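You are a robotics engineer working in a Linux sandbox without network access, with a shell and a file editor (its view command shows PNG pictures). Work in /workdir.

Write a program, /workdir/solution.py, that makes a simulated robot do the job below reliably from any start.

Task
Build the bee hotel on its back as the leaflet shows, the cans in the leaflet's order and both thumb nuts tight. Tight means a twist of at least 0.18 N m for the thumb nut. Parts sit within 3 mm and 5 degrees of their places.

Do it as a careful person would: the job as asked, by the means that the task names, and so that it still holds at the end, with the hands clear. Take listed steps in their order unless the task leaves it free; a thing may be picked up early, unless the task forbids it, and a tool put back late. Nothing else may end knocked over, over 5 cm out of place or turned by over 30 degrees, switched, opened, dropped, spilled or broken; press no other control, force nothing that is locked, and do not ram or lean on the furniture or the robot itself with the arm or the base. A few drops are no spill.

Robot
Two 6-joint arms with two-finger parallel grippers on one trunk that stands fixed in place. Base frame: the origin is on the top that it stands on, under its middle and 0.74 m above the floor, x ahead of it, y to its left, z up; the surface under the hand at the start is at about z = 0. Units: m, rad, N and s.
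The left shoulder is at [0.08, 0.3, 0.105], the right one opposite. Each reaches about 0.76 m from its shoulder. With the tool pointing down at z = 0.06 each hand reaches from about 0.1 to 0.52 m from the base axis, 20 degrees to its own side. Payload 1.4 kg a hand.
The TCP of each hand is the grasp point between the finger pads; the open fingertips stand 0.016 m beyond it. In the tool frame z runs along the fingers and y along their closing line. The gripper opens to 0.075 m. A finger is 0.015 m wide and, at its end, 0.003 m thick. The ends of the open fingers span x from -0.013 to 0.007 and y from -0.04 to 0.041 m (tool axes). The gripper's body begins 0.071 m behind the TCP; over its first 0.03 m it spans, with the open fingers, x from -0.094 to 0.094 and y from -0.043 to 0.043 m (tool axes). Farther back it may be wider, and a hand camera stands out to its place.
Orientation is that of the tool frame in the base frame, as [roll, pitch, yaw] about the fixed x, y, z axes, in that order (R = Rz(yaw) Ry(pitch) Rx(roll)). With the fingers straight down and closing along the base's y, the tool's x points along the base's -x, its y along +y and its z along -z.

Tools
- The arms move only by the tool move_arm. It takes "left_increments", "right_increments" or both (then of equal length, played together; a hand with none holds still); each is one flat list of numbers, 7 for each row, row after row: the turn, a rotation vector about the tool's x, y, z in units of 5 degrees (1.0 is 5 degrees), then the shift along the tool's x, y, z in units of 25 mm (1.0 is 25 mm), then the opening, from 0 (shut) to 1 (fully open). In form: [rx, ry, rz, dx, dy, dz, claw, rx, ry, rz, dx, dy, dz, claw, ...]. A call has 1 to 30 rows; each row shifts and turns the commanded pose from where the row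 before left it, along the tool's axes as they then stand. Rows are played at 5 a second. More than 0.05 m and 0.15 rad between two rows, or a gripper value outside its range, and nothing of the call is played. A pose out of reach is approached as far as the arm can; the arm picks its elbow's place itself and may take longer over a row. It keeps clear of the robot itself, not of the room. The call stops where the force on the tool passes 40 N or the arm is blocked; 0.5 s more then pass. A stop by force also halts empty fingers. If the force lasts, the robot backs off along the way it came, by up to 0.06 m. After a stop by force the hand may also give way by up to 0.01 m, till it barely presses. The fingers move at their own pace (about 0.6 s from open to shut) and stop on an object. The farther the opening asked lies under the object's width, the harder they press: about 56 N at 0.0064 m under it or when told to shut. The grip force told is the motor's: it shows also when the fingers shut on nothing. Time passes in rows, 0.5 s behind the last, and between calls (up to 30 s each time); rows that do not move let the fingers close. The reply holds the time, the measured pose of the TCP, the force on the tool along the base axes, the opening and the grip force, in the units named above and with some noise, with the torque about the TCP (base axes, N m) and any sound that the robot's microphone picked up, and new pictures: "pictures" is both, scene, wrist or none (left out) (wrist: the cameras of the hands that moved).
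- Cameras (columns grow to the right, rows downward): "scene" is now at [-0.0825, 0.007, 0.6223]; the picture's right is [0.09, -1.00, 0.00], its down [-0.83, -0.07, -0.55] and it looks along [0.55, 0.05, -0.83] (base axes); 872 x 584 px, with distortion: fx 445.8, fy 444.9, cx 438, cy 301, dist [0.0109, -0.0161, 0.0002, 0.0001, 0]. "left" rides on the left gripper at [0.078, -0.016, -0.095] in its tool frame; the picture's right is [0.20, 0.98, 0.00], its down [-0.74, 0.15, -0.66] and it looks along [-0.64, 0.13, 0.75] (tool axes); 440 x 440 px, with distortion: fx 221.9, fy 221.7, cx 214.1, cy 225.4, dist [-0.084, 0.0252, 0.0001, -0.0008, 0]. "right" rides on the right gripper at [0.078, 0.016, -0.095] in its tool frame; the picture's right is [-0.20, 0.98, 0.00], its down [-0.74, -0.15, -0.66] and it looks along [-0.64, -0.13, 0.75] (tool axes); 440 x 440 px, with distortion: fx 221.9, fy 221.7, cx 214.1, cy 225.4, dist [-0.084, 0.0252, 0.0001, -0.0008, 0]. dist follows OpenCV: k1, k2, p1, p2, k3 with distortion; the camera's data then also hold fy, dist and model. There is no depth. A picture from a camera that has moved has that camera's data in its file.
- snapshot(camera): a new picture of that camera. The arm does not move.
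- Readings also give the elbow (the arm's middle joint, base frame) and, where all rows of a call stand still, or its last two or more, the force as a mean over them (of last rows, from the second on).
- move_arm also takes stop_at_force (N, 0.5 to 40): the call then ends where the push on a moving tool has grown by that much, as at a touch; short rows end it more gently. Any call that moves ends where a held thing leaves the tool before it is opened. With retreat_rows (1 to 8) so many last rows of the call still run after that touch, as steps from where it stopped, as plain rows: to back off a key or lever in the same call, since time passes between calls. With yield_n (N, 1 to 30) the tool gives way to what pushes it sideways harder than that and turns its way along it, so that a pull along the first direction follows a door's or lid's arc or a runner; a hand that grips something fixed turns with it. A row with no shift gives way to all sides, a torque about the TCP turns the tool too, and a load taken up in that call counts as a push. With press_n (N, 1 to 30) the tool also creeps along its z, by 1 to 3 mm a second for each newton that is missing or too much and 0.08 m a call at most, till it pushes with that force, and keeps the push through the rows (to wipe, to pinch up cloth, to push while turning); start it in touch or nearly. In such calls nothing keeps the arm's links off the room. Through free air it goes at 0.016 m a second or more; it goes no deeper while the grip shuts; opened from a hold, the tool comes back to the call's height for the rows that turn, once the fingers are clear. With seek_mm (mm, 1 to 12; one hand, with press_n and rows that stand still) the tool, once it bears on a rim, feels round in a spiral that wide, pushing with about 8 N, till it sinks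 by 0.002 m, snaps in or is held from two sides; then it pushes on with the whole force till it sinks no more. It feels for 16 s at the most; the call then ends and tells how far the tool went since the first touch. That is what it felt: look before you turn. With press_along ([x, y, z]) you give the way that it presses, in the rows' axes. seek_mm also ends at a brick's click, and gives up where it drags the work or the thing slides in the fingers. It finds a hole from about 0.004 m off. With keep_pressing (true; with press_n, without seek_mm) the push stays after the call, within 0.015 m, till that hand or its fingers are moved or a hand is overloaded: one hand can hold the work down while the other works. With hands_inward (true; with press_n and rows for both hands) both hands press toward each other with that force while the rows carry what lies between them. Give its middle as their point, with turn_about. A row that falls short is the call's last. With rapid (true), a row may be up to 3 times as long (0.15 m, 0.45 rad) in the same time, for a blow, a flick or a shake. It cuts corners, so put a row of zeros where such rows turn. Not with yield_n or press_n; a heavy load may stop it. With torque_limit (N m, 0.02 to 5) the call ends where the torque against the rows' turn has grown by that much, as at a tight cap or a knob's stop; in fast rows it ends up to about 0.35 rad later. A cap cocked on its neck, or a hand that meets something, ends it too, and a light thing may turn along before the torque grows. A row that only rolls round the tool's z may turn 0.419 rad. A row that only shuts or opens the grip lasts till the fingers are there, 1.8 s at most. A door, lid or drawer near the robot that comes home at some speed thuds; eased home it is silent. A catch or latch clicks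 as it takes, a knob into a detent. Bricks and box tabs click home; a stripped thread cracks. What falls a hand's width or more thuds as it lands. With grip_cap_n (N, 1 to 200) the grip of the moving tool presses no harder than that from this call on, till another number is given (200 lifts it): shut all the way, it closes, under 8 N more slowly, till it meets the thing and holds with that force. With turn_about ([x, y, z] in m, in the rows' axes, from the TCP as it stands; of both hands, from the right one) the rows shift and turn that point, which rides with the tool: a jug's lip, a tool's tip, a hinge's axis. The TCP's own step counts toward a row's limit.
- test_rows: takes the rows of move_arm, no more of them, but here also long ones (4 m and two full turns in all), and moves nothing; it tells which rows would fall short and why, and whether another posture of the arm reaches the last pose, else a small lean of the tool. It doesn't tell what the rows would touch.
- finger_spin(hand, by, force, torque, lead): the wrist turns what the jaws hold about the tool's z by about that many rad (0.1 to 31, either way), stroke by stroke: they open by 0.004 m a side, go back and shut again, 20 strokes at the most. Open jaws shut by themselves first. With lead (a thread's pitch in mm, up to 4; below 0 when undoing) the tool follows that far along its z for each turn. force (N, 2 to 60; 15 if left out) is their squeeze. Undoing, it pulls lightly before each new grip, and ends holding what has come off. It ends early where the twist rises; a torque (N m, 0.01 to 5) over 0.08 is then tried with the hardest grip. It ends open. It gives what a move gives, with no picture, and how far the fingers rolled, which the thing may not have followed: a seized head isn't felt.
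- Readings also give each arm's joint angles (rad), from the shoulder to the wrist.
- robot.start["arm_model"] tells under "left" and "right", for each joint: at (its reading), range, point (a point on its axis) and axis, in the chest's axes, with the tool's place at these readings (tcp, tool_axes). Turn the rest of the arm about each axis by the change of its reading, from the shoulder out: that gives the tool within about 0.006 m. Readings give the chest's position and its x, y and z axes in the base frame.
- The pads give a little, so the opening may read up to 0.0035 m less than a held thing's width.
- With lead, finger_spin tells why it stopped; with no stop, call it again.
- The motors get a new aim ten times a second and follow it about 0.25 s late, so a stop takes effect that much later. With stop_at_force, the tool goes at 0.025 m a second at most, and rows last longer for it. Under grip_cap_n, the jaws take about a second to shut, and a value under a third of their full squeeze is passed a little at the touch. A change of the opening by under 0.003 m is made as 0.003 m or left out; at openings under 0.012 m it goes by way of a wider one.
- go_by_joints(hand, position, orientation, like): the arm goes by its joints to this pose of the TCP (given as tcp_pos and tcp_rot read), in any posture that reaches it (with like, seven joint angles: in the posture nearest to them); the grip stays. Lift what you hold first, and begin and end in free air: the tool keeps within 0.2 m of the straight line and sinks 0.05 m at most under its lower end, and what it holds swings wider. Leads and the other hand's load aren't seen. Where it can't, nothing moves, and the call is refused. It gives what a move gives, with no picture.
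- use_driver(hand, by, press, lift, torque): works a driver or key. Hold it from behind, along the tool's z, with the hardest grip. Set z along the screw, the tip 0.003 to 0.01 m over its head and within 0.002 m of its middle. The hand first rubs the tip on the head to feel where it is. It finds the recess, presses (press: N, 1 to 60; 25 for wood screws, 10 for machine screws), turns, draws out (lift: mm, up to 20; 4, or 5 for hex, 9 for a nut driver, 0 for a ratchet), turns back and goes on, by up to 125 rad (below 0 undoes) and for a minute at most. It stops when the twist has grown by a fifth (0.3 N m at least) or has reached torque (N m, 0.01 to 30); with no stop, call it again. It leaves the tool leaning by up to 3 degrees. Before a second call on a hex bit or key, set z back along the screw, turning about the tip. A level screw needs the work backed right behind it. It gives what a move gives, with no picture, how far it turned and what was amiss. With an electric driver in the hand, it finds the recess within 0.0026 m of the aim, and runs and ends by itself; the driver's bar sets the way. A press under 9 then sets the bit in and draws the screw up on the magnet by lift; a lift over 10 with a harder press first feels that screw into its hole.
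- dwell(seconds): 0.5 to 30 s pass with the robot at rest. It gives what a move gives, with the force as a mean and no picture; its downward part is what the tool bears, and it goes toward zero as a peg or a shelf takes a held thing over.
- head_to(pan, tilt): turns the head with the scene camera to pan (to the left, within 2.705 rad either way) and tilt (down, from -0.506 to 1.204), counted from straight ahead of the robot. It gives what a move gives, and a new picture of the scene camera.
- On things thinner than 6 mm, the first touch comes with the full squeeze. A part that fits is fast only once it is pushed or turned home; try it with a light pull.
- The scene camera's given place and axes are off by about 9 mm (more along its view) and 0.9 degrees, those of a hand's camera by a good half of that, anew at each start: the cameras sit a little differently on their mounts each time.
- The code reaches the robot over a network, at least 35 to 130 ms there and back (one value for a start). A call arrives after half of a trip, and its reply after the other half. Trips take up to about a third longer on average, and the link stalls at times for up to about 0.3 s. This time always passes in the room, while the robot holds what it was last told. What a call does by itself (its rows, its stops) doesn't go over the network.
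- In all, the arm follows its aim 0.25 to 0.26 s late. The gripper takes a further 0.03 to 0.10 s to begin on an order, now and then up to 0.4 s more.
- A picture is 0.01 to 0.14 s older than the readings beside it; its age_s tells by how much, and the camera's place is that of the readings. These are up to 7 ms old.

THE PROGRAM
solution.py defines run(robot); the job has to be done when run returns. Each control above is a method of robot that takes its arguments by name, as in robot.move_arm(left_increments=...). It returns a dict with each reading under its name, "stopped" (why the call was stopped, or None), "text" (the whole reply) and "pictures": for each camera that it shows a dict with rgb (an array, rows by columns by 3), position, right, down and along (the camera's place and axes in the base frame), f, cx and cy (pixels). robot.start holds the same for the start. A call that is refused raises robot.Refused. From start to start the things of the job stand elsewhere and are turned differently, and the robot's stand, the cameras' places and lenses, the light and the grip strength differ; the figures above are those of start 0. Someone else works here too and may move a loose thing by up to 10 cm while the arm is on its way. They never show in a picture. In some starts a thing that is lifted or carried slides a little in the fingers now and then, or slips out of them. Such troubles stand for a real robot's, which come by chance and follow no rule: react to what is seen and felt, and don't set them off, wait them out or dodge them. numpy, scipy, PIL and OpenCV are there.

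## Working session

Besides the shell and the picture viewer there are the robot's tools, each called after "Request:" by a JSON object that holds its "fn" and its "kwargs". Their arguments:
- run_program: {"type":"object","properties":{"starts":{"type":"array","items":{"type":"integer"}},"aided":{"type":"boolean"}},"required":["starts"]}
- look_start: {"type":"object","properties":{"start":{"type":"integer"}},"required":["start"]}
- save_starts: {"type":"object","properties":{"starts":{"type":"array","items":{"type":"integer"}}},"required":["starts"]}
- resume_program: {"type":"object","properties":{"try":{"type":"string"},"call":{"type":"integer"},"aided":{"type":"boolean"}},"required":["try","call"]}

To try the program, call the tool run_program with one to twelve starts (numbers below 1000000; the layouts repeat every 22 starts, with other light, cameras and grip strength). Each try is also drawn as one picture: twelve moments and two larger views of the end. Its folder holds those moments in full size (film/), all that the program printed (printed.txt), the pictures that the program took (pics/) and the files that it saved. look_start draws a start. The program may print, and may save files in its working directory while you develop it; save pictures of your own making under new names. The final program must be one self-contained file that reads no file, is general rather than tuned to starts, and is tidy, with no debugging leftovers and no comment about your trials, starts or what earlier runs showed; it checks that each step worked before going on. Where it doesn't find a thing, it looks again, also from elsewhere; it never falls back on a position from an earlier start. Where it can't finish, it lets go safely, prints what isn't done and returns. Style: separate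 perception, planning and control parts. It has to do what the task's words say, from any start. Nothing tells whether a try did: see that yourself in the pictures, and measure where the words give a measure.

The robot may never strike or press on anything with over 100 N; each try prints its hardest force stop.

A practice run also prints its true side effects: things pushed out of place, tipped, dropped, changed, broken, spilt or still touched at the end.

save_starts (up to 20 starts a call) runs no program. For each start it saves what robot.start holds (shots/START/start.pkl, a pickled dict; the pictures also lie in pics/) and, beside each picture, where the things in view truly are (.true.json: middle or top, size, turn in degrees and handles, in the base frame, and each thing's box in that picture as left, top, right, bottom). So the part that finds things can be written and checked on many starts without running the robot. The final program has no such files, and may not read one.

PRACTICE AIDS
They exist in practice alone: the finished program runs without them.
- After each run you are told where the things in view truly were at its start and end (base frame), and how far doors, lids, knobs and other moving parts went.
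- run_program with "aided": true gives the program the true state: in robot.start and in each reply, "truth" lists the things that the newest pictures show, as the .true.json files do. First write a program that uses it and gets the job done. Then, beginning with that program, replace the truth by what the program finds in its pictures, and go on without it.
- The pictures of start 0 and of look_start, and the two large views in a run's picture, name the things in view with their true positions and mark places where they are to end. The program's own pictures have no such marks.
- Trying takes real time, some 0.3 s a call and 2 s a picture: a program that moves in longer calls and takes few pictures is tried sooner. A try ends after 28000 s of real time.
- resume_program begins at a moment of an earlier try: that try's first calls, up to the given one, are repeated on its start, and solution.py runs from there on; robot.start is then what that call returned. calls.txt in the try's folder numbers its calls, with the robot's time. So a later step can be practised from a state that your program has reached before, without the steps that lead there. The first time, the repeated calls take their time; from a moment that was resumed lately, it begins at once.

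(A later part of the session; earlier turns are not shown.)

```bash
cd /workdir; sed -n 1,225p src/g_scene.py
```

```text
# ======================================================================================
# Perception: the things on the table, kept up to date from every picture
# ======================================================================================

TABLE_AREA = (-20, 650, -750, 850)
PICTURE_FLOOR = spread(0.06, 0.15)


def read_pose(reply, hand):
    rotation = Rotation.from_euler("xyz", reply[f"{hand}_tcp_rot"]).as_matrix()
    return pose_of(rotation, np.array(reply[f"{hand}_tcp_pos"]) * 1000)


def area_round(thing, reach):
    """The part of the table that lies within reach of a thing: the least and the greatest x, then y."""
    limits = np.reshape(TABLE_AREA, (2, 2))
    return np.clip(thing.pose()[:2, 3:] + (-reach, reach), limits[:, :1], limits[:, 1:]).ravel()


class Thing(Node):
    def __init__(self, belief, kind, parent, local, covariance):
        super().__init__(belief, parent, local, covariance)
        self.kind, self.fitted, self.has_fallen, self.propped = kind, False, False, False

    def top(self):
        return apply(self.pose(), self.kind.height * UP)

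    def faces(self, point):
        """Whether the end that belongs at the top is the one nearer to a point."""
        return bool(apply(inverse(self.pose() @ self.kind.standing), point)[2] > self.kind.upright.height / 2)

    def at_pinch(self, covariance):
        """A held thing's covariance, from one that is given at the fingertips in the tool's axes."""
        slopes = adjoint(inverse(self.local) @ pose_of(None, 10 * UP))
        return slopes @ covariance @ slopes.T

    def leeway(self):
        """The covariance of a small, unnoticed move: in the fingers, in its seat or over the table."""
        if isinstance(self.parent, Tool):
            return self.at_pinch(spread((0.1, 3, 0.1), (1.5, 0.1, 2)))
        if self.parent:
            return spread((1.5, 1.5, 0.7 if self.kind.period else 0.01), (1, 1, 2.5))
        return spread(3, 4) if self.propped else spread((0.01, 0.01, 2 if self.kind.period else 0.01), (4, 4, 0.01))

    def is_snug(self):
        """Whether it can only move together with what carries it."""
        if not isinstance(self.parent, Thing):
            return False
        return bool(self.parent.kind.contents) or (self.fitted and not self.kind.roomy)

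    def lineage(self):
        """What stands on the table and carries this thing, what is between them, and the thing itself."""
        return [*self.parent.lineage(), self] if isinstance(self.parent, Thing) else [self]


@dataclass
class Sighting:
    kind: Kind
    colour: float
    fit: Fit
    pose: np.ndarray    # in the base frame

    @property
    def merit(self):
        """By how much it passes the limits for its kind."""
        colour, edges = self.colour - self.kind.least[0], self.fit.score - self.kind.least[1]
        return min(colour + edges, 0.1 + 2 * min(colour, edges))


class World:
    """All that the robot believes about itself and the things."""

    def __init__(self, start):
        self.belief = belief = Belief()
        leaning = pose_of(turn([0, -1.1 * DEG, 0]), -2.7 * UP)
        trunk = Node(belief, None, leaning, spread((0.4, 0.7, 0.01), (0.05, 0.05, 3)))
        self.head = Node(belief, None, View("scene", start["pictures"]["scene"]).read_pose, spread(0.05, 0.3))
        self.cameras = {"scene": Node(belief, self.head, np.eye(4), spread(0.7, 7))}
        self.tools, self.links, self.tints = {}, {}, {}
        self.things, self.lost, self.mirages = [], [], []
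        self.overviews, self.origins = [], []       # the head's first clear pictures, and where the things stood then
        self.mounts = {hand: inverse(read_pose(start, hand)) @ View(hand, start["pictures"][hand]).read_pose
                       for hand in HANDS}
        for hand, mount in self.mounts.items():
            tool = Tool(belief, Linkage(start, hand), Node(belief, trunk, np.eye(4), spread(0.1, 3)))
            self.tools[hand], self.links[hand] = tool, arm_solids(tool.linkage)
            self.cameras[hand] = Node(belief, tool, mount, spread(0.4, 4.5))

    def take(self, reply):
        """Takes in the readings of a reply, and gives its pictures."""
        for hand, tool in self.tools.items():
            if f"{hand}_tcp_pos" in reply:
                tool.follow(read_pose(reply, hand), reply[f"{hand}_gripper_width"] * 1000)
        views = {camera: View(camera, picture) for camera, picture in (reply.get("pictures") or {}).items()}
        if scene := views.get("scene"):
            scene.earlier = next((first for first in self.overviews if scene.shares_pose(first.read_pose)), None)
            if not scene.shares_pose(self.head.local):
                self.head.put(None, scene.read_pose, spread(0.08, 0.5))
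        return views

    def is_at_rest(self, view):
        """Whether the camera that took a picture stands where its arm was last read."""
        if view.camera == "scene":
            return True
        tool = self.tools[view.camera]
        twist = twist_between(tool.linkage.forward(tool.reading) @ self.mounts[view.camera], view.read_pose)
        return np.linalg.norm(twist[:3]) < 0.5 * DEG and np.linalg.norm(twist[3:]) < 2.5

    def all_of(self, kind):
        return [thing for thing in self.things if thing.kind.upright is kind]

    def one(self, kind):
        return next(iter(self.all_of(kind)), None)

    def with_riders(self, thing):
        return [other for other in self.things if thing in other.lineage()]

    def missing(self):
        kinds = dict.fromkeys([*ON_THE_TABLE, *(part.kind.upright for part in self.lost)])
        return [kind for kind in kinds if len(self.all_of(kind)) < kind.count]

    def obstacles(self, without=()):
        """The solids that stand on the table, each with its pose."""
        standing = [thing for thing in self.things if thing not in without and not isinstance(thing.parent, Tool)]
        return ([(solid, np.eye(4)) for solid in FIXTURES + ARM_FEET]
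                + [(solid, thing.pose()) for thing in standing for solid in thing.kind.shape.solids])

    def blockers(self, camera, without=()):
        """What may hide a thing from a camera: (solid, its pose in the camera's axes, margin)."""
        to_camera = inverse(self.cameras[camera].pose())
        blockers = [(solid, to_camera, 3) for solid in FIXTURES]
        for hand, tool in self.tools.items():
            gripper, pose = gripper_solids(round(tool.opening)), to_camera @ tool.pose()
            if hand == camera:
                blockers += [(solid, pose, 1.2) for solid in gripper[:-1]]
            else:
                frames = to_camera @ tool.root.pose() @ tool.linkage.frames(tool.joints())
                blockers += [(solid, pose, 8) for solid in gripper]
                blockers += [(solid, frames[link], 8) for link, solid in self.links[hand]]
        for thing in self.things:
            if thing not in without:
                pose = to_camera @ thing.pose()
                blockers += [(solid, pose, -0.2) for solid in thing.kind.shape.solids]
        return blockers

    def fuse(self, origin, node, fit, floor=PICTURE_FLOOR):
        expected, slopes = self.belief.relative(origin, node)
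        self.belief.fuse(slopes, floor, fit.information, fit.information @ twist_between(expected, fit.pose) + fit.pull)

    def constrain(self, origin, node, pose, covariance):
        """Takes in what is known without a picture about the pose of node in origin's axes."""
        information = np.linalg.inv(covariance)
        self.fuse(origin, node, Fit(pose, information, np.zeros(6), 1.0, 0.0, 0), np.zeros((6, 6)))

    def grasp(self, hand, part):
        """The fingers have shut on a part: it rides with the tool now, square between them."""
        tool = self.tools[hand]
        part.attach(tool)
        tool.held, tool.gap, part.propped = part, part.kind.width, False
        askew = max(0.0, abs(part.local[1, 2]) / DEG - 4)
        jostle = spread((1.2 + askew, 1.0, 2.0 if part.kind.period else 0.01), (0.6, 1.5, 0.4))
        self.belief.loosen(part.span, part.at_pinch(jostle))
        grip = inverse(part.local)
        across = unit(grip[:3, 1] * (1, 1, 0))
        x, y, heading = min(part.kind.holds, key=lambda hold: np.linalg.norm(hold[:2] - grip[:2, 3]))
        if part.kind.period:
            face = np.array([-math.sin(heading), math.cos(heading), 0])
            across = face * np.sign(face @ across)
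        squared = turn(np.cross(grip[:3, 1], across)) @ grip[:3, :3]
        grip = pose_of(squared, grip[:3, 3] - across * (across @ (grip[:3, 3] - (x, y, 0))))
        slopes = adjoint(inverse(grip))
        play = spread((0.5 + askew, 1e4, 0.3 if part.kind.period else 1e4), (1e3, 0.5, 1e3))
        information = slopes.T @ np.linalg.inv(play) @ slopes
        self.fuse(tool, part, Fit(inverse(grip), information, np.zeros(6), 1.0, 0.0, 0))

    def release(self, hand, owner):
        tool = self.tools[hand]
        part, tool.held = tool.held, None
        part.attach(owner)
        self.belief.loosen(part.span, spread((0.7, 0.7, 0.5 if part.kind.period else 0.01), (0.8, 0.8, 1.5)))

    def lose(self, part):
        """A part has gone, nobody knows where."""
        self.things.remove(part)
        self.lost.append(part)
        part.fitted, part.has_fallen = False, True
        if isinstance(part.parent, Tool):
            part.parent.held = None
        else:
            self.mirages.append((part.kind, part.pose()[:3, 3]))
        part.attach(None)

    def count_as_righted(self, part):
        """From now on a fallen part that a hand holds is to be set down with a quarter turn towards standing."""
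        options, fingers = part.kind.turns() @ part.kind.quarter, part.local[2, :3]
        part.reframe(options[np.argmin(options[:, :3, 2] @ fingers)])
        part.kind = part.kind.righted

    def sink(self, nut, depth):
        """A nut has been turned, and should have gone so far down its stud."""
        nut.local = shifted(nut.local, -depth * UP)
        self.belief.loosen(nut.span, spread(0.01, (0.01, 0.01, 0.05 + 0.25 * depth)))

    def settle(self, part, local=None):
        """A part stands flat in its seat, or else on the table."""
        if local is None:
            self.constrain(None, part, flattened(part.local), spread((0.05, 0.05, 100), (100, 100, 0.15)))
        else:
            self.constrain(part.parent, part, local,
                           spread((0.3, 0.3, 0.6 if part.kind.period else 100), (*[part.kind.lead_in / 2] * 2, 0.3)))

    def touch(self, part, owner, point, height):
        """A point of a held part has met something at this height in its owner's axes."""
        self.belief.loosen(part.span, 0.5 * part.leeway())
        pose, slopes = self.belief.relative(owner, part)
        slope = np.r_[np.cross(point, pose[2, :3]), pose[2, :3]] / 0.7
        miss = (height - apply(pose, point)[2]) / 0.7
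        self.belief.fuse(slopes, np.zeros((6, 6)), np.outer(slope, slope), slope * miss)

    def see_fingers(self, view):
        """Learns from its fingers where a hand's camera sits."""
        camera, tool = self.cameras[view.camera], self.tools[view.camera]
        expected, slopes = self.belief.relative(camera, tool)
```

```bash
cd /workdir; cat src/k_job.py
```

```text
# ======================================================================================
# The job
# ======================================================================================

class Job:
    PATIENCE = 30           # attempts in a row that may bring the work no further; a vain search counts as six
    CAN_TOLERANCE = 2.1     # mm, which leaves room for the error of the estimate

    def __init__(self, robot):
        self.hands = Hands(robot)
        self.world, self.link, self.planner = self.hands.world, self.hands.link, self.hands.planner
        self.first_views = self.world.take(robot.start)
        self.colours, self.steps, self.move = None, [], None
        self.least_merit, self.attempts = 0.05, 0

    def study(self, view, merit):
        """Refines the known things from a view, and adds the ones that it shows for the first time."""
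        world = self.world
        if view.camera != "scene":
            world.see_fingers(view)
        world.see_all(view)
        world.discover(view, merit)
        if world.one(LEAFLET) and not self.colours:
            self.colours = world.can_order(view)

    def look_round(self):
        """Goes over the table with the hands' cameras for as long as something is missing."""
        for reach, headings in ((370, (0, 30, 60)), (250, (-40, 10, 55, 95)), (150, (-70, 0, 70))):
            for hand, side in zip(HANDS, (1, -1)):
                for heading in np.array(headings) * side * DEG:
                    point = apply(level_pose(*self.world.tools[hand].linkage.base, heading), (reach, 0, 40))
                    if self.world.missing() and self.hands.visit(hand, point):
                        self.study(self.link.picture(hand), self.least_merit)
                        self.study(self.link.picture("scene"), 0.0)
        if self.world.missing():
            self.least_merit = max(self.least_merit - 0.1, -0.15)

    def look_over(self):
        """Studies the table with the head camera, the arms out of its way."""
        for hand in HANDS:
            self.hands.park(hand)
        for pan, merit in ((0.45, 0.1), (-0.45, 0.1), (0.15, 0.0)):
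            view = self.link.turn_head(pan, 1.0)
            self.world.overviews += [] if view.earlier else [view]
            self.study(view, merit)

    def read_leaflet(self):
        """If no view so far has shown the order of the cans, looks at the leaflet's drawings from close by."""
        leaflet = self.world.one(LEAFLET)
        for drawing, hand, roll in itertools.product(CAN_DRAWINGS, HANDS, (0.0, 0.9, -0.9)):
            if self.colours or not leaflet:
                return
            if self.hands.visit(hand, apply(leaflet.pose(), on_leaflet(drawing[::2])), roll):
                self.study(self.link.picture(hand), 0.05)
                self.study(self.link.picture("scene"), 0.0)

    def survey(self):
        """Finds the things, reads the leaflet, and learns from the frame how the cameras and joints are off."""
        world = self.world
        for hand in HANDS:
            world.see_fingers(self.first_views[hand])
        world.discover(self.first_views["scene"], 0.15)
        self.look_over()
        if not world.one(FRAME):
            self.look_round()
        for hand, roll in itertools.product(HANDS[::-1], (0.0, -0.9, 0.9)):
            if world.one(FRAME) and self.hands.visit(hand, apply(world.one(FRAME).pose(), (-20, 0, 40)), roll):
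                self.study(self.link.picture(hand), 0.05)
        for again in range(3):
            if again and (world.missing() or not self.colours):
                self.look_over()
            self.look_round()
            self.read_leaflet()
        note("survey", self.colours, [kind.name for kind in world.missing()])  #dev

    def lay_out_steps(self):
        """The leaflet's steps: each kind of part with its seats."""
        frame, block, roof = (self.world.one(kind) for kind in (FRAME, BLOCK, ROOF))
        if not (frame and block and roof and self.colours):
            raise Stuck("the frame, the cane block, the roof or the leaflet's order of the cans is not to be seen")

        def in_frame(x, y, floor=FLOOR, rim=WALL):
            return Seat(frame, level_pose(x, y, floor), rim - floor)

        def in_block(x, y):
            return Seat(block, level_pose(x, y, BLOCK.height - BLOCK_HOLE_DEPTH), BLOCK_HOLE_DEPTH)

        print(f"The leaflet's cans, from left to right: {', '.join(self.colours)}.")
        self.steps = [
            (DIVIDER, [in_frame(x, 0) for x in SLOTS]),
            (BLOCK, [in_frame(*BLOCK_SPOT)]),
            (CANE, [in_block(*hole) for hole in BLOCK_HOLES]),
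            *((CANS[colour], [in_frame(*spot)]) for colour, spot in zip(self.colours, CAN_SPOTS)),
            (CORK, [in_frame(*hole, POCKET, SHELF) for hole in CORK_HOLES]),
            (LOG, [in_frame(*LOG_HOLE, POCKET, SHELF)]),
            (ROOF, [in_frame(STUDS[0][0], 0, WALL, STUD_TOP)]),
            (NUT, [Seat(roof, level_pose(0, y, ROOF_THICKNESS + THREAD), THREAD_MOUTH) for _, y in STUDS])]

    def loose(self, kind):
        return [part for part in self.world.all_of(kind) if not part.fitted]

    def examine(self, part):
        """Looks from several sides at the place where a part has gone or seems to be. Only these views can tell."""
        searches = []
        for hand, roll in itertools.product(HANDS, (-0.9, 0.9)):
            if self.hands.visit(hand, (*part.pose()[:2, 3], 70), roll):
                view = self.link.picture(hand)
                self.world.see_all(view)
                searches.append(self.world.search_in(view, [part], ahead=2))
        for hand in HANDS:
            self.hands.park(hand)
        searches.append(self.world.search_in(self.link.picture("scene"), [part], ahead=2))
        self.world.trace([search for search in searches if search], part, min(self.least_merit, -0.05))

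    def search_by(self, way):
        """Searches the table in some way, and examines each lost part that seems to turn up."""
        gone = {part: part.pose() for part in self.world.lost}
        way()
        for part, pose in gone.items():
            if part in self.world.things:
                self.examine(part)
            if part in self.world.lost:
                part.local = pose

    def search(self):
        """Looks for what is missing: from afar, where it has gone, and all over the table."""
        self.search_by(self.look_over)
        for part in list(self.world.lost):
            self.examine(part)
        self.search_by(self.look_round)
        if self.world.missing():
            self.world.mirages.clear()
            self.attempts += 5

    def draw_out(self, part):
        """Rakes a loose part that is hard to grip to a freer place, if it can, and finds it there."""
        if not part.parent and (plan := self.planner.rake_for(part)):
            self.hands.rake(part, *plan)
            self.examine(part)
            raise Setback(f"the {part.kind.name} had to be drawn out first")

    def fetch(self, kind, seats):
        """Picks up a part for one of the seats."""
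        note("checkpoint", self)  #dev
        self.move = None
        self.hands.glance()
        if self.world.lost or not self.loose(kind):
            self.search()
        if self.world.lost or not self.loose(kind):
            raise Setback(f"a {(self.world.lost[0].kind.upright if self.world.lost else kind).name} is not to be found")
        parts = [part for part in self.loose(kind) if part.has_fallen][:1] or self.loose(kind)
        move = self.planner.next_move(parts, seats)
        if move.cost > self.planner.DEAR:
            self.draw_out(move.part)
        if move.cost == np.inf:
            if move.part.has_fallen:
                self.world.lose(move.part)      # it may not truly be there
            raise Setback(f"no hand can bring the {kind.name} to its place")
        self.move = move
        note("plan", move.part.kind.name, move.hand, move.cost, "cramped" if move.makeshift else "direct" if move.seat.owner else "relay")  #dev
        self.hands.pick(move)

    def bring(self, kind, seats):
        """Takes a part to its seat, or to a stop on the table if it has to be righted or needs another grip."""
        if not self.hands.holder():
            self.fetch(kind, seats)
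        move = self.move
        if move.part.kind.righted and move.seat.owner:
            self.world.count_as_righted(move.part)
            move.seat = self.planner.stop_for(move.hand, move.seat)
        seat, failures = move.seat, sum(failed is move for failed in self.planner.failed)
        if move.makeshift or failures > 1 or self.planner.turn_at(Room(self.world), move.hand, seat)[1] == np.inf:
            seat = self.planner.stop_for(move.hand, seat if seat.owner else seats[0])
        (Threading if kind.twist and seat.owner else Placing)(self.hands, move.hand, seat).run()

    def check_cans(self, seats):
        """A can may shift as it is let go, or as the next goes in: those that stand off count as loose again."""
        cans = [seat.part for seat in seats]
        for can in cans:
            self.world.belief.loosen(can.span, spread(0.01, (2, 2, 0.01)))
        middle = cans[1].top()
        options = itertools.product(HANDS if middle[1] > 0 else HANDS[::-1], (0.7, -0.7))
        visitors = (hand for hand, roll in options if self.hands.visit(hand, middle, roll, steep=True))
        for hand in itertools.islice(visitors, 2):
            self.hands.look(hand, [seats[0].owner, *cans])
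        note("cans", *[seat.offset() for seat in seats])  #dev
        for seat in seats:
            if seat.offset() > self.CAN_TOLERANCE and seat.tries < 3:
                seat.part.fitted, seat.tries = False, seat.tries + 1

    def seats(self):
        return [seat for _, seats in self.steps for seat in seats]

    def advance(self):
        """Does the next thing that the leaflet asks for."""
        for kind, seats in self.steps:
            if empty := [seat for seat in seats if not seat.part]:
                self.bring(kind, empty)
                cans = [seats[0] for other, seats in self.steps if other.roomy]
                if kind.roomy and all(seat.part for seat in cans):
                    self.check_cans(cans)
                return
        note("checkpoint", self)  #dev
        self.move, seat = None, next(seat for seat in self.steps[-1][1] if not seat.tight)
        seat.tries += 1
        Screwing(self.hands, seat, (180 if seat.tries < 2 else 90 if seat.tries < 4 else 60) * DEG).run()

    def recover(self):
        """Gets the hands clear after a setback."""
        for hand, arm in self.hands.arms.items():
            if arm.tool.pose()[2, 3] < 125:
                self.hands.rise(hand, 35, self.planner.way_out(arm.tool.pose(), 0))
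            if not arm.tool.held and arm.opening < 1:
                arm.set_fingers(40)

    def build(self):
        """Works till all is done, or till too many attempts in a row have brought it no further."""
        furthest = 0
        while self.left_to_do():
            done = sum(bool(seat.part) + seat.tight for seat in self.seats())
            furthest, self.attempts = (done, 1) if done > furthest else (furthest, self.attempts + 1)
            if self.attempts > self.PATIENCE:
                raise Stuck("the work does not get on")
            try:
                self.advance()
            except Setback as setback:
                note("SETBACK", str(setback))  #dev
                print(f"Trying again: {setback}.")
                self.planner.failed += [self.move] if self.move else []
                self.recover()
            for seat in self.seats():
                if seat.part and not seat.part.fitted:
                    seat.part, seat.turns = None, 0.0

    def withdraw(self):
        """Puts down what a hand still holds, and parks both arms."""
        hand = self.hands.holder()
        for attempt in range(4):
            try:
                self.recover()
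                if self.hands.holder() and attempt < 2:
                    Placing(self.hands, hand, self.planner.stop_for(hand, self.move.seat)).run()
                if self.hands.holder():
                    self.hands.lay_down(hand)
                for each in HANDS:
                    self.hands.park(each)
                return
            except (Setback, Stuck, self.link.robot.Refused) as trouble:
                print(f"While withdrawing: {trouble}.")

    def left_to_do(self):
        if not self.steps:
            return ["everything"]
        unplaced = [(kind, sum(not seat.part for seat in seats)) for kind, seats in self.steps]
        loose_nuts = sum(not seat.tight for seat in self.steps[-1][1])
        return ([f"{count} x {kind.name} to place" for kind, count in unplaced if count]
                + [f"{loose_nuts} x thumb nut to tighten"] * bool(loose_nuts))


def run(robot):
    job = Job(robot)
    try:
        job.survey()
        job.lay_out_steps()
        job.build()
    except (Stuck, Setback, robot.Refused) as trouble:
        print(f"Stopping: {trouble}.")
    job.withdraw()
    left = job.left_to_do()
    print(f"Not done: {', '.join(left)}." if left else "The bee hotel is built, and both thumb nuts are tight.")
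```

```bash
cd /workdir; cat src/j_skills.py
```

```text
# ======================================================================================
# Control: looking, picking, placing and screwing
# ======================================================================================

class Hands:
    """The skills from which the job is put together."""

    GENTLE_GRIP = 20    # N, for a part that sits askew or near an edge of the pads

    def __init__(self, robot):
        self.world = World(robot.start)
        note("world", self.world)  #dev
        self.link = Link(robot, self.world)
        self.planner = Planner(self.world)
        self.arms = {hand: Arm(self.link, hand, robot.start) for hand in HANDS}
        self.dice = np.random.default_rng(0)

    def holder(self):
        return next((hand for hand in HANDS if self.world.tools[hand].held), None)

    def check(self, hand, reply):
        """Raises a setback if the held part has gone, or the hand has met something."""
        tool = self.world.tools[hand]
        if (part := tool.held) and tool.opening < 0.7 * tool.gap - 1:
            self.world.lose(part)
            raise Setback(f"the {part.kind.name} has slipped out")
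        if reply["stopped"]:
            raise Setback(f"the {hand} hand was stopped: {reply['stopped']}")

    def go(self, hand, goal):
        arm, start = self.arms[hand], self.world.tools[hand].joints()
        self.check(hand, arm.travel(self.planner.route(Room(self.world), hand, goal)))
        if np.abs(arm.tool.joints() - goal).max() > 0.15:
            self.planner.unreached[hand].append(goal)
            self.check(hand, arm.travel(self.planner.route(Room(self.world), hand, start)))
            raise Setback(f"the {hand} arm does not get there that way")

    def park(self, hand):
        goal = self.planner.parked(hand)
        if np.abs(goal - self.world.tools[hand].joints()).max() > 0.1:
            self.go(hand, goal)

    def rise(self, hand, height, way=UP):
        """Lifts the hand along a straight line, leaning it only where the arm is too short."""
        arm, pivot = self.arms[hand], self.planner.lowest_point(hand)
        start = arm.tool.pose()
        steps = np.linspace(0, height, 2 + int(height / 10))[1:]
        path = [self.planner.reachable(hand, shifted(start, step * way), pivot) for step in steps]
        arm.touching = False
        return arm.follow([joints for joints in path if joints is not None] or [arm.tool.joints()])

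    def approach(self, hand, pose, opening=None):
        self.park(other_hand(hand))
        goal = self.planner.reachable(hand, pose, self.planner.lowest_point(hand))
        if goal is None:
            raise Setback(f"the {hand} hand cannot get there")
        if opening is not None and abs(opening - self.arms[hand].opening) > 1:
            self.arms[hand].set_fingers(opening)
        self.go(hand, goal)

    def visit(self, hand, point, roll=0.0, steep=False):
        """Brings a hand's camera over a place; gives whether that hand has got there."""
        goal = self.planner.viewpoint(Room(self.world), hand, np.asarray(point, float), roll, steep)
        if goal is None:
            return False
        try:
            self.park(other_hand(hand))
            self.go(hand, goal)
        except Setback as setback:
            print(f"Leaving out a view: {setback}.")
            return False
        return True

    def look(self, camera, things):
        """Takes a picture. Gives, for each of the things, whether it is where it is believed."""
        seen = self.world.see_all(self.link.picture(camera), things)
        return [seen[thing] for thing in things]

    def glance(self):
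        """Checks the table with the head camera, and finds what has been moved."""
        view = self.link.picture("scene")
        for thing, seen in self.world.see_all(view).items():
            if seen is False and thing.kind is not LEAFLET:
                self.world.find_again(view, thing, 130)

    def look_for(self, hand, thing):
        """Searches round the place where a thing has been, with the hand's camera and then with the head's."""
        world = self.world
        if thing.has_fallen and thing in world.things:
            world.lose(thing)       # it may lie another way up
        elif not any(world.find_again(self.link.picture(camera), thing, 130) for camera in (hand, "scene")):
            self.park(hand)
            found = world.find_again(self.link.picture("scene"), thing, 200)
            if not found and thing.kind.width and thing in world.things:
                world.lose(thing)
        raise Setback(f"the {thing.kind.name} has moved")

    def straddle(self, hand, part, grip, way=UP):
        """Brings the open fingers down on both sides of a part."""
        arm, kind = self.arms[hand], part.kind
        tips, opening = pads_on(kind), approach_opening(kind)

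        def above(height):
            return shifted(part.pose() @ grip, height * way)

        def look():
            seen = self.look(hand, part.lineage())
            note("pick", kind.name, hand, seen, part.pose(), "pitch", (math.pi - lean_of(grip)) / DEG)  #dev
            if not any(seen):
                self.look_for(hand, part.lineage()[0])

        self.approach(hand, above(kind.depth + 25), opening)
        look()
        if self.planner.costs(Room(self.world), hand, above(2.5)[None], opening - 2, 8 * way)[0] == np.inf:
            raise Setback(f"there is no room round the {kind.name}")
        arm.settle(above(kind.depth + 6), tips, 0.15 * (opening - kind.width))
        look()
        self.check(hand, arm.line(above(4)))
        arm.settle(above(0), tips, 1.2, 3)
        sideways, upward = arm.miss(above(0), tips)
        if upward > 0.35 * kind.depth or (arm.barred and sideways > 2.5):
            raise Setback(f"the fingers do not get down beside the {kind.name}")

    def pinch(self, hand, part, force):
        arm, kind = self.arms[hand], part.kind
        arm.set_fingers(0, grip_cap_n=force)
        width = arm.tool.opening
        note("width", width)  #dev
        if not -4 < width - kind.width < 2:
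            arm.set_fingers(approach_opening(kind))
            if width < 0.3 * kind.width:
                self.world.lose(part)
            raise Setback(f"the fingers have missed the {kind.name}")

    def pick(self, move):
        hand, part, grip = move.hand, move.part, move.grip
        sunk, lineage = Room(self.world, [part]).headroom(part.kind, part.pose(), 1), part.lineage()
        way = self.planner.way_out(part.pose() @ grip, sunk)
        self.straddle(hand, part, grip, way)
        self.pinch(hand, part, self.GENTLE_GRIP if move.makeshift else FULL_GRIP)
        self.world.grasp(hand, part)
        self.check(hand, self.rise(hand, sunk + 14, way))
        self.look(hand, lineage)
        note("held", inverse(part.local))  #dev

    def rake(self, part, hand, path):
        """Draws a part along with the shut fingers."""
        arm, before = self.arms[hand], part.pose()[:3, 3]
        self.approach(hand, shifted(path[0], 35 * UP), 0)
        self.look(hand, [part])
        path = shifted(path, part.pose()[:3, 3] - before)
        arm.settle(shifted(path[0], 15 * UP), FINGERTIP * UP[None], 1.0)
        self.check(hand, arm.line(path[0], 4.0))
        self.check(hand, arm.follow(arm.tool.joints_for(path)[0]))
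        self.check(hand, self.rise(hand, 40))

    def lay_down(self, hand):
        """Lowers the held part straight down till something bears it, and lets go."""
        arm = self.arms[hand]
        for _ in range(int(arm.tool.pose()[2, 3] / 5)):
            if not arm.touching:
                arm.nudge(shifted(arm.tool.pose(), -5 * UP), free=False)
        arm.set_fingers(release_opening(arm.tool.gap))
        self.world.release(hand, None)
        self.rise(hand, 50)


class Placing:
    """Brings the part that a hand holds into a seat."""

    ATTEMPTS = 7

    def __init__(self, hands, hand, seat):
        self.hands, self.world, self.hand, self.seat = hands, hands.world, hand, seat
        self.arm = hands.arms[hand]
        self.part, room = self.arm.tool.held, Room(self.world)
        self.kind = self.part.kind
        self.twist = hands.planner.turn_at(room, hand, seat)[0]
        self.clear = max(room.headroom(self.kind, seat.pose(), 6), seat.depth)
        self.anchors = seat.owner.lineage() if seat.owner else []
        self.offset = np.eye(4)

    def above(self, height, yaw=0.0):
        """The tool's pose that holds the part so high over its seat."""
        return self.seat.pose() @ self.offset @ level_pose(0, 0, height, yaw) @ self.twist @ inverse(self.part.local)

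    def heights(self):
        """Of the corners of the part's foot, over its seat."""
        return apply(inverse(self.seat.pose()) @ self.part.pose(), self.kind.foot)[:, 2]

    def foot(self):
        """In the tool's axes."""
        return apply(self.part.local, self.kind.foot)

    def aim(self, height, tolerance, tries=3):
        return self.arm.settle(self.above(height), self.foot(), tolerance, tries)

    def step_to(self, height, yaw=0.0):
        self.hands.check(self.hand, self.arm.nudge(self.above(height, yaw), free=False))

    def look(self):
        self.world.belief.loosen(self.part.span, 0.004 * self.part.leeway())
        *seen, _ = self.hands.look(self.hand, [*self.anchors, self.part])
        if False in seen and True not in seen:
            self.hands.rise(self.hand, max(5, self.clear + 15 - self.heights().min()))
            self.hands.look_for(self.hand, self.anchors[0])

    def arrive(self):
        note("place", self.kind.name, self.seat.pose(), "clear", self.clear)  #dev
        self.hands.approach(self.hand, self.above(self.clear + 16))
        self.look()
        if self.hands.planner.turn_at(Room(self.world), self.hand, self.seat)[1] == np.inf:
            raise Setback(f"the {self.kind.name} does not go in with this grip")
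        self.aim(self.clear + 10, 1.5, 4)
        if self.clear > self.seat.depth + 4 and not self.arm.touching:
            self.look()
            self.hands.check(self.hand, self.arm.line(self.above(self.seat.depth + 10)))

    def line_up(self):
        """Holds the part just over the rim."""
        for _ in range(2):
            self.look()
            if self.aim(self.seat.depth + 3.5, 0.3 + 0.35 * self.kind.lead_in):
                return
        if self.seat.owner and self.arm.miss(self.above(0), self.foot())[0] > 3 + self.kind.lead_in:
            raise Setback(f"the {self.kind.name} cannot be lined up with its seat")

    def lower(self):
        """Goes down in steps for as long as the part slides in; gives whether it has got home."""
        rim = aim = self.seat.depth
        for step in (4.5, 5.5, 10, 11, 11, 11, 5, 5):
            height = self.heights().max()
            inside = height < rim - 4
            if not rim or height < 3.5 or height - aim > (10 if inside else 6.5) or (self.arm.touching and not inside):
                break
            aim = max(aim - step, min(0, aim - 3))
            self.step_to(aim)
            if self.kind.period and step < 5:
                self.look()
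            note("  enter", self.arm.miss(self.above(0), apply(self.part.local, self.kind.foot))[0], self.heights().max() - aim)  #dev
        return self.heights().max() < 6

    def back_out(self):
        """Lifts the part off whatever stopped it, and learns from the height at which that was."""
        heights, rim = self.heights(), self.seat.depth
        note("  blocked", heights.min() - rim, heights.max() - rim)  #dev
        if self.seat.owner and self.arm.touching and 1 < heights.min() - rim < 9:
            self.world.touch(self.part, self.seat.owner, self.kind.foot[heights.argmin()], self.seat.local[2, 3] + rim)
        self.hands.check(self.hand, self.hands.rise(self.hand, max(4, rim + 8 - self.heights().min())))
        self.world.belief.loosen(self.part.span, 0.1 * self.part.leeway())
        self.hands.look("scene", [self.part])

    def insert(self):
        for attempt in range(self.ATTEMPTS):
            scatter = self.hands.dice.normal(size=3) * self.kind.lead_in * min(0.25 * attempt, 0.8)
            self.offset = level_pose(*scatter[:2], 0, scatter[2] / 100)
            self.line_up()
            if self.lower():
                return
            self.back_out()
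        raise Setback(f"the {self.kind.name} does not go in")

    def set_down(self):
        """Goes on down till the seat bears the part; without a push if that could slide it off its place."""
        if self.kind.roomy and self.seat.owner:
            self.look()
            self.aim(2.0, 0.8, 2)
            self.aim(0.6, 0.6)
        for push in () if self.kind.roomy and self.seat.owner else (2, 4.5, 7):
            if not self.arm.touching:
                self.step_to(-push)
        note("  down", self.heights().min(), self.heights().max())  #dev

    def let_go(self):
        self.arm.nudge(shifted(self.arm.tool.pose(), 0.3 * UP), free=False)
        self.arm.set_fingers(release_opening(self.arm.tool.gap))
        self.world.release(self.hand, self.seat.owner)
        if lean_of(self.seat.local) > DEG:
            self.world.enter(self.kind, level_pose(*self.seat.local[:2, 3], 0, yaw_of(self.part.local)), self.part)
        elif not self.seat.owner:
            self.world.settle(self.part)
        towers = self.kind.height > 100     # over the hand, which then has to back off along its fingers
        way = -self.arm.tool.pose()[:3, 2] if towers else UP
        self.hands.check(self.hand, self.hands.rise(self.hand, self.kind.depth + 18, way))

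    def sits_right(self):
        seen = self.hands.look(self.hand, [*self.anchors, self.part])
        note("placed", seen, twist_between(self.seat.pose() @ self.twist, self.part.pose()) / np.r_[DEG, DEG, DEG, 1, 1, 1])  #dev
        offsets = apply(self.part.pose(), self.kind.foot) - apply(self.seat.pose() @ self.twist, self.kind.foot)
        return seen[-1] is not False and np.abs(offsets).max() < 5.0

    def verify(self):
        """Looks at the part in its seat; if that leaves a doubt, again from two other sides."""
        for roll in (None, 0.9, -0.9):
            if roll:
                self.world.belief.loosen(self.part.span, self.part.leeway())
                self.hands.visit(self.hand, self.part.top(), roll)
            if self.sits_right() or not self.seat.owner:
                break
        else:
            raise Setback(f"the {self.kind.name} does not sit right")
        if self.seat.owner:
            self.world.settle(self.part, self.seat.local @ self.twist)
            self.seat.part, self.part.fitted = self.part, True

    def run(self):
        self.arrive()
        self.insert()
        self.set_down()
        self.let_go()
        self.verify()


class Threading(Placing):
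    """Sets a nut on its stud and turns it till the thread has caught."""

    ATTEMPTS = 3

    def back_out(self):
        """A nut that has met the stud off its middle may have tilted between the fingers."""
        super().back_out()
        self.world.belief.loosen(self.part.span, self.part.at_pinch(spread((0.1, 6, 0.1), 0.1)))

    def lower(self):
        for aim in (0, -2.5, -4.5):
            if not self.arm.touching:
                self.step_to(aim)
        height, twist = self.heights().max(), self.kind.twist
        note("  nut on", height, self.arm.miss(self.above(0), apply(self.part.local, self.kind.foot))[0])  #dev
        if not -3 < height < THREAD_MOUTH + 1.5:
            return False
        turning = np.array([self.above(height - 3, -twist * share) for share in np.linspace(0.2, 1, 5)])
        self.hands.check(self.hand, self.arm.follow(self.arm.tool.joints_for(turning)[0]))
        height = self.heights().max()
        self.step_to(height + 6.5, -twist)
        note("  nut pull", height, self.heights().max() - height)  #dev
        if self.heights().max() > height + 2.5:
            return False
        self.twist = level_pose(0, 0, 0, -twist) @ self.twist
        return True

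    def set_down(self):
        self.step_to(self.heights().max() - 1)


class Screwing:
    """Runs a nut that has caught its thread down the stud, stroke by stroke, and tightens it."""

    LIGHT_GRIP = 11         # N; the fingers slip before they can overtighten
    AIMED_TORQUE = 0.45     # N m as read, well beyond what the wrist's friction and the reading's scatter add
    LEAST_TORQUE = 0.33     # N m as read, enough where the hardest grip slips

    def __init__(self, hands, seat, widest):
        self.hands, self.world, self.seat, self.nut = hands, hands.world, seat, seat.part
        self.hand, self.grip, self.first, self.last = hands.planner.sweep(self.nut, widest)
        self.arm, self.heading = hands.arms[self.hand], self.first
        note("nut sweep", self.hand, (math.pi - lean_of(self.grip)) / DEG, (self.first - self.last) / DEG)  #dev

    def pose(self, heading):
        return level_pose(*self.nut.pose()[:3, 3], heading) @ self.grip

    def height(self):
        """Of the nut over the roof."""
        return self.nut.local[2, 3] - ROOF_THICKNESS

    def look(self):
        return self.hands.look(self.hand, self.nut.lineage())

    def swing(self, heading):
        """Turns the hand about the stud; gives the twist that the wrist feels then."""
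        headings = np.linspace(self.heading, heading, 2 + int(abs(heading - self.heading) / 0.13))[1:]
        reply = self.arm.follow(self.arm.tool.joints_for(np.array([self.pose(each) for each in headings]))[0])
        self.hands.check(self.hand, reply)
        self.heading, fingers = heading, self.arm.tool.pose()[:3, 2]
        return np.dot(reply[f"{self.hand}_torque"], fingers) / fingers[2]

    def take_hold(self, force):
        """Goes back to where a stroke begins, and grips the nut there."""
        if self.heading != self.first:
            self.arm.set_fingers(approach_opening(NUT) - 2)
            self.look()
            self.swing(self.first)
            if not any(self.look()):
                raise Setback("the thumb nut is not where it was")
            self.arm.settle(self.pose(self.first), pads_on(NUT), 1.0, 2)
        self.hands.pinch(self.hand, self.nut, force)

    def run_down(self):
        turns = max((THREAD + 0.6) / THREAD_PITCH - self.seat.turns, (self.height() - 1.5) / THREAD_PITCH)
        stroke = (self.first - self.last) / (2 * math.pi)
        for _ in range(math.ceil(turns / stroke)):
            self.take_hold(self.LIGHT_GRIP)
            self.swing(self.last)
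            self.seat.turns += stroke
            self.world.sink(self.nut, min(THREAD_PITCH * stroke, max(self.height(), 0)))
            note("  nut stroke", self.height(), 0.0)  #dev

    def tighten(self):
        """Turns on in small steps with the hardest grip; gives the twist once it has risen far enough, else None."""
        torques = [0.0]
        for _ in range(math.ceil(3 * math.pi / (self.first - self.last))):
            self.take_hold(FULL_GRIP)
            while self.heading > self.last:
                torques.append(self.swing(max(self.last, self.heading - (2.5 if torques[-1] > 0.17 else 8) * DEG)))
                note("  nut torque", torques[-1])  #dev
                if torques[-1] > self.AIMED_TORQUE or sum(torque > self.LEAST_TORQUE for torque in torques) > 7:
                    return max(torques)
        return None

    def run(self):
        hands = self.hands
        try:
            hands.straddle(self.hand, self.nut, inverse(self.nut.pose()) @ self.pose(self.first))
            self.run_down()
            twist = self.tighten()
        finally:
            self.arm.set_fingers(approach_opening(NUT) - 2, grip_cap_n=FULL_GRIP)
        hands.check(self.hand, hands.rise(self.hand, 30))
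        self.world.belief.loosen(self.nut.span, spread(0.01, (0.01, 0.01, 1.5)))
        self.look()
        note("nut done", twist, self.height())  #dev
        if not twist or self.height() > 3.0:
            raise Setback("the thumb nut is not tight on the roof")
        self.seat.tight = True
        print(f"A thumb nut is tight: the wrist has felt {twist:.2f} N m.")
```

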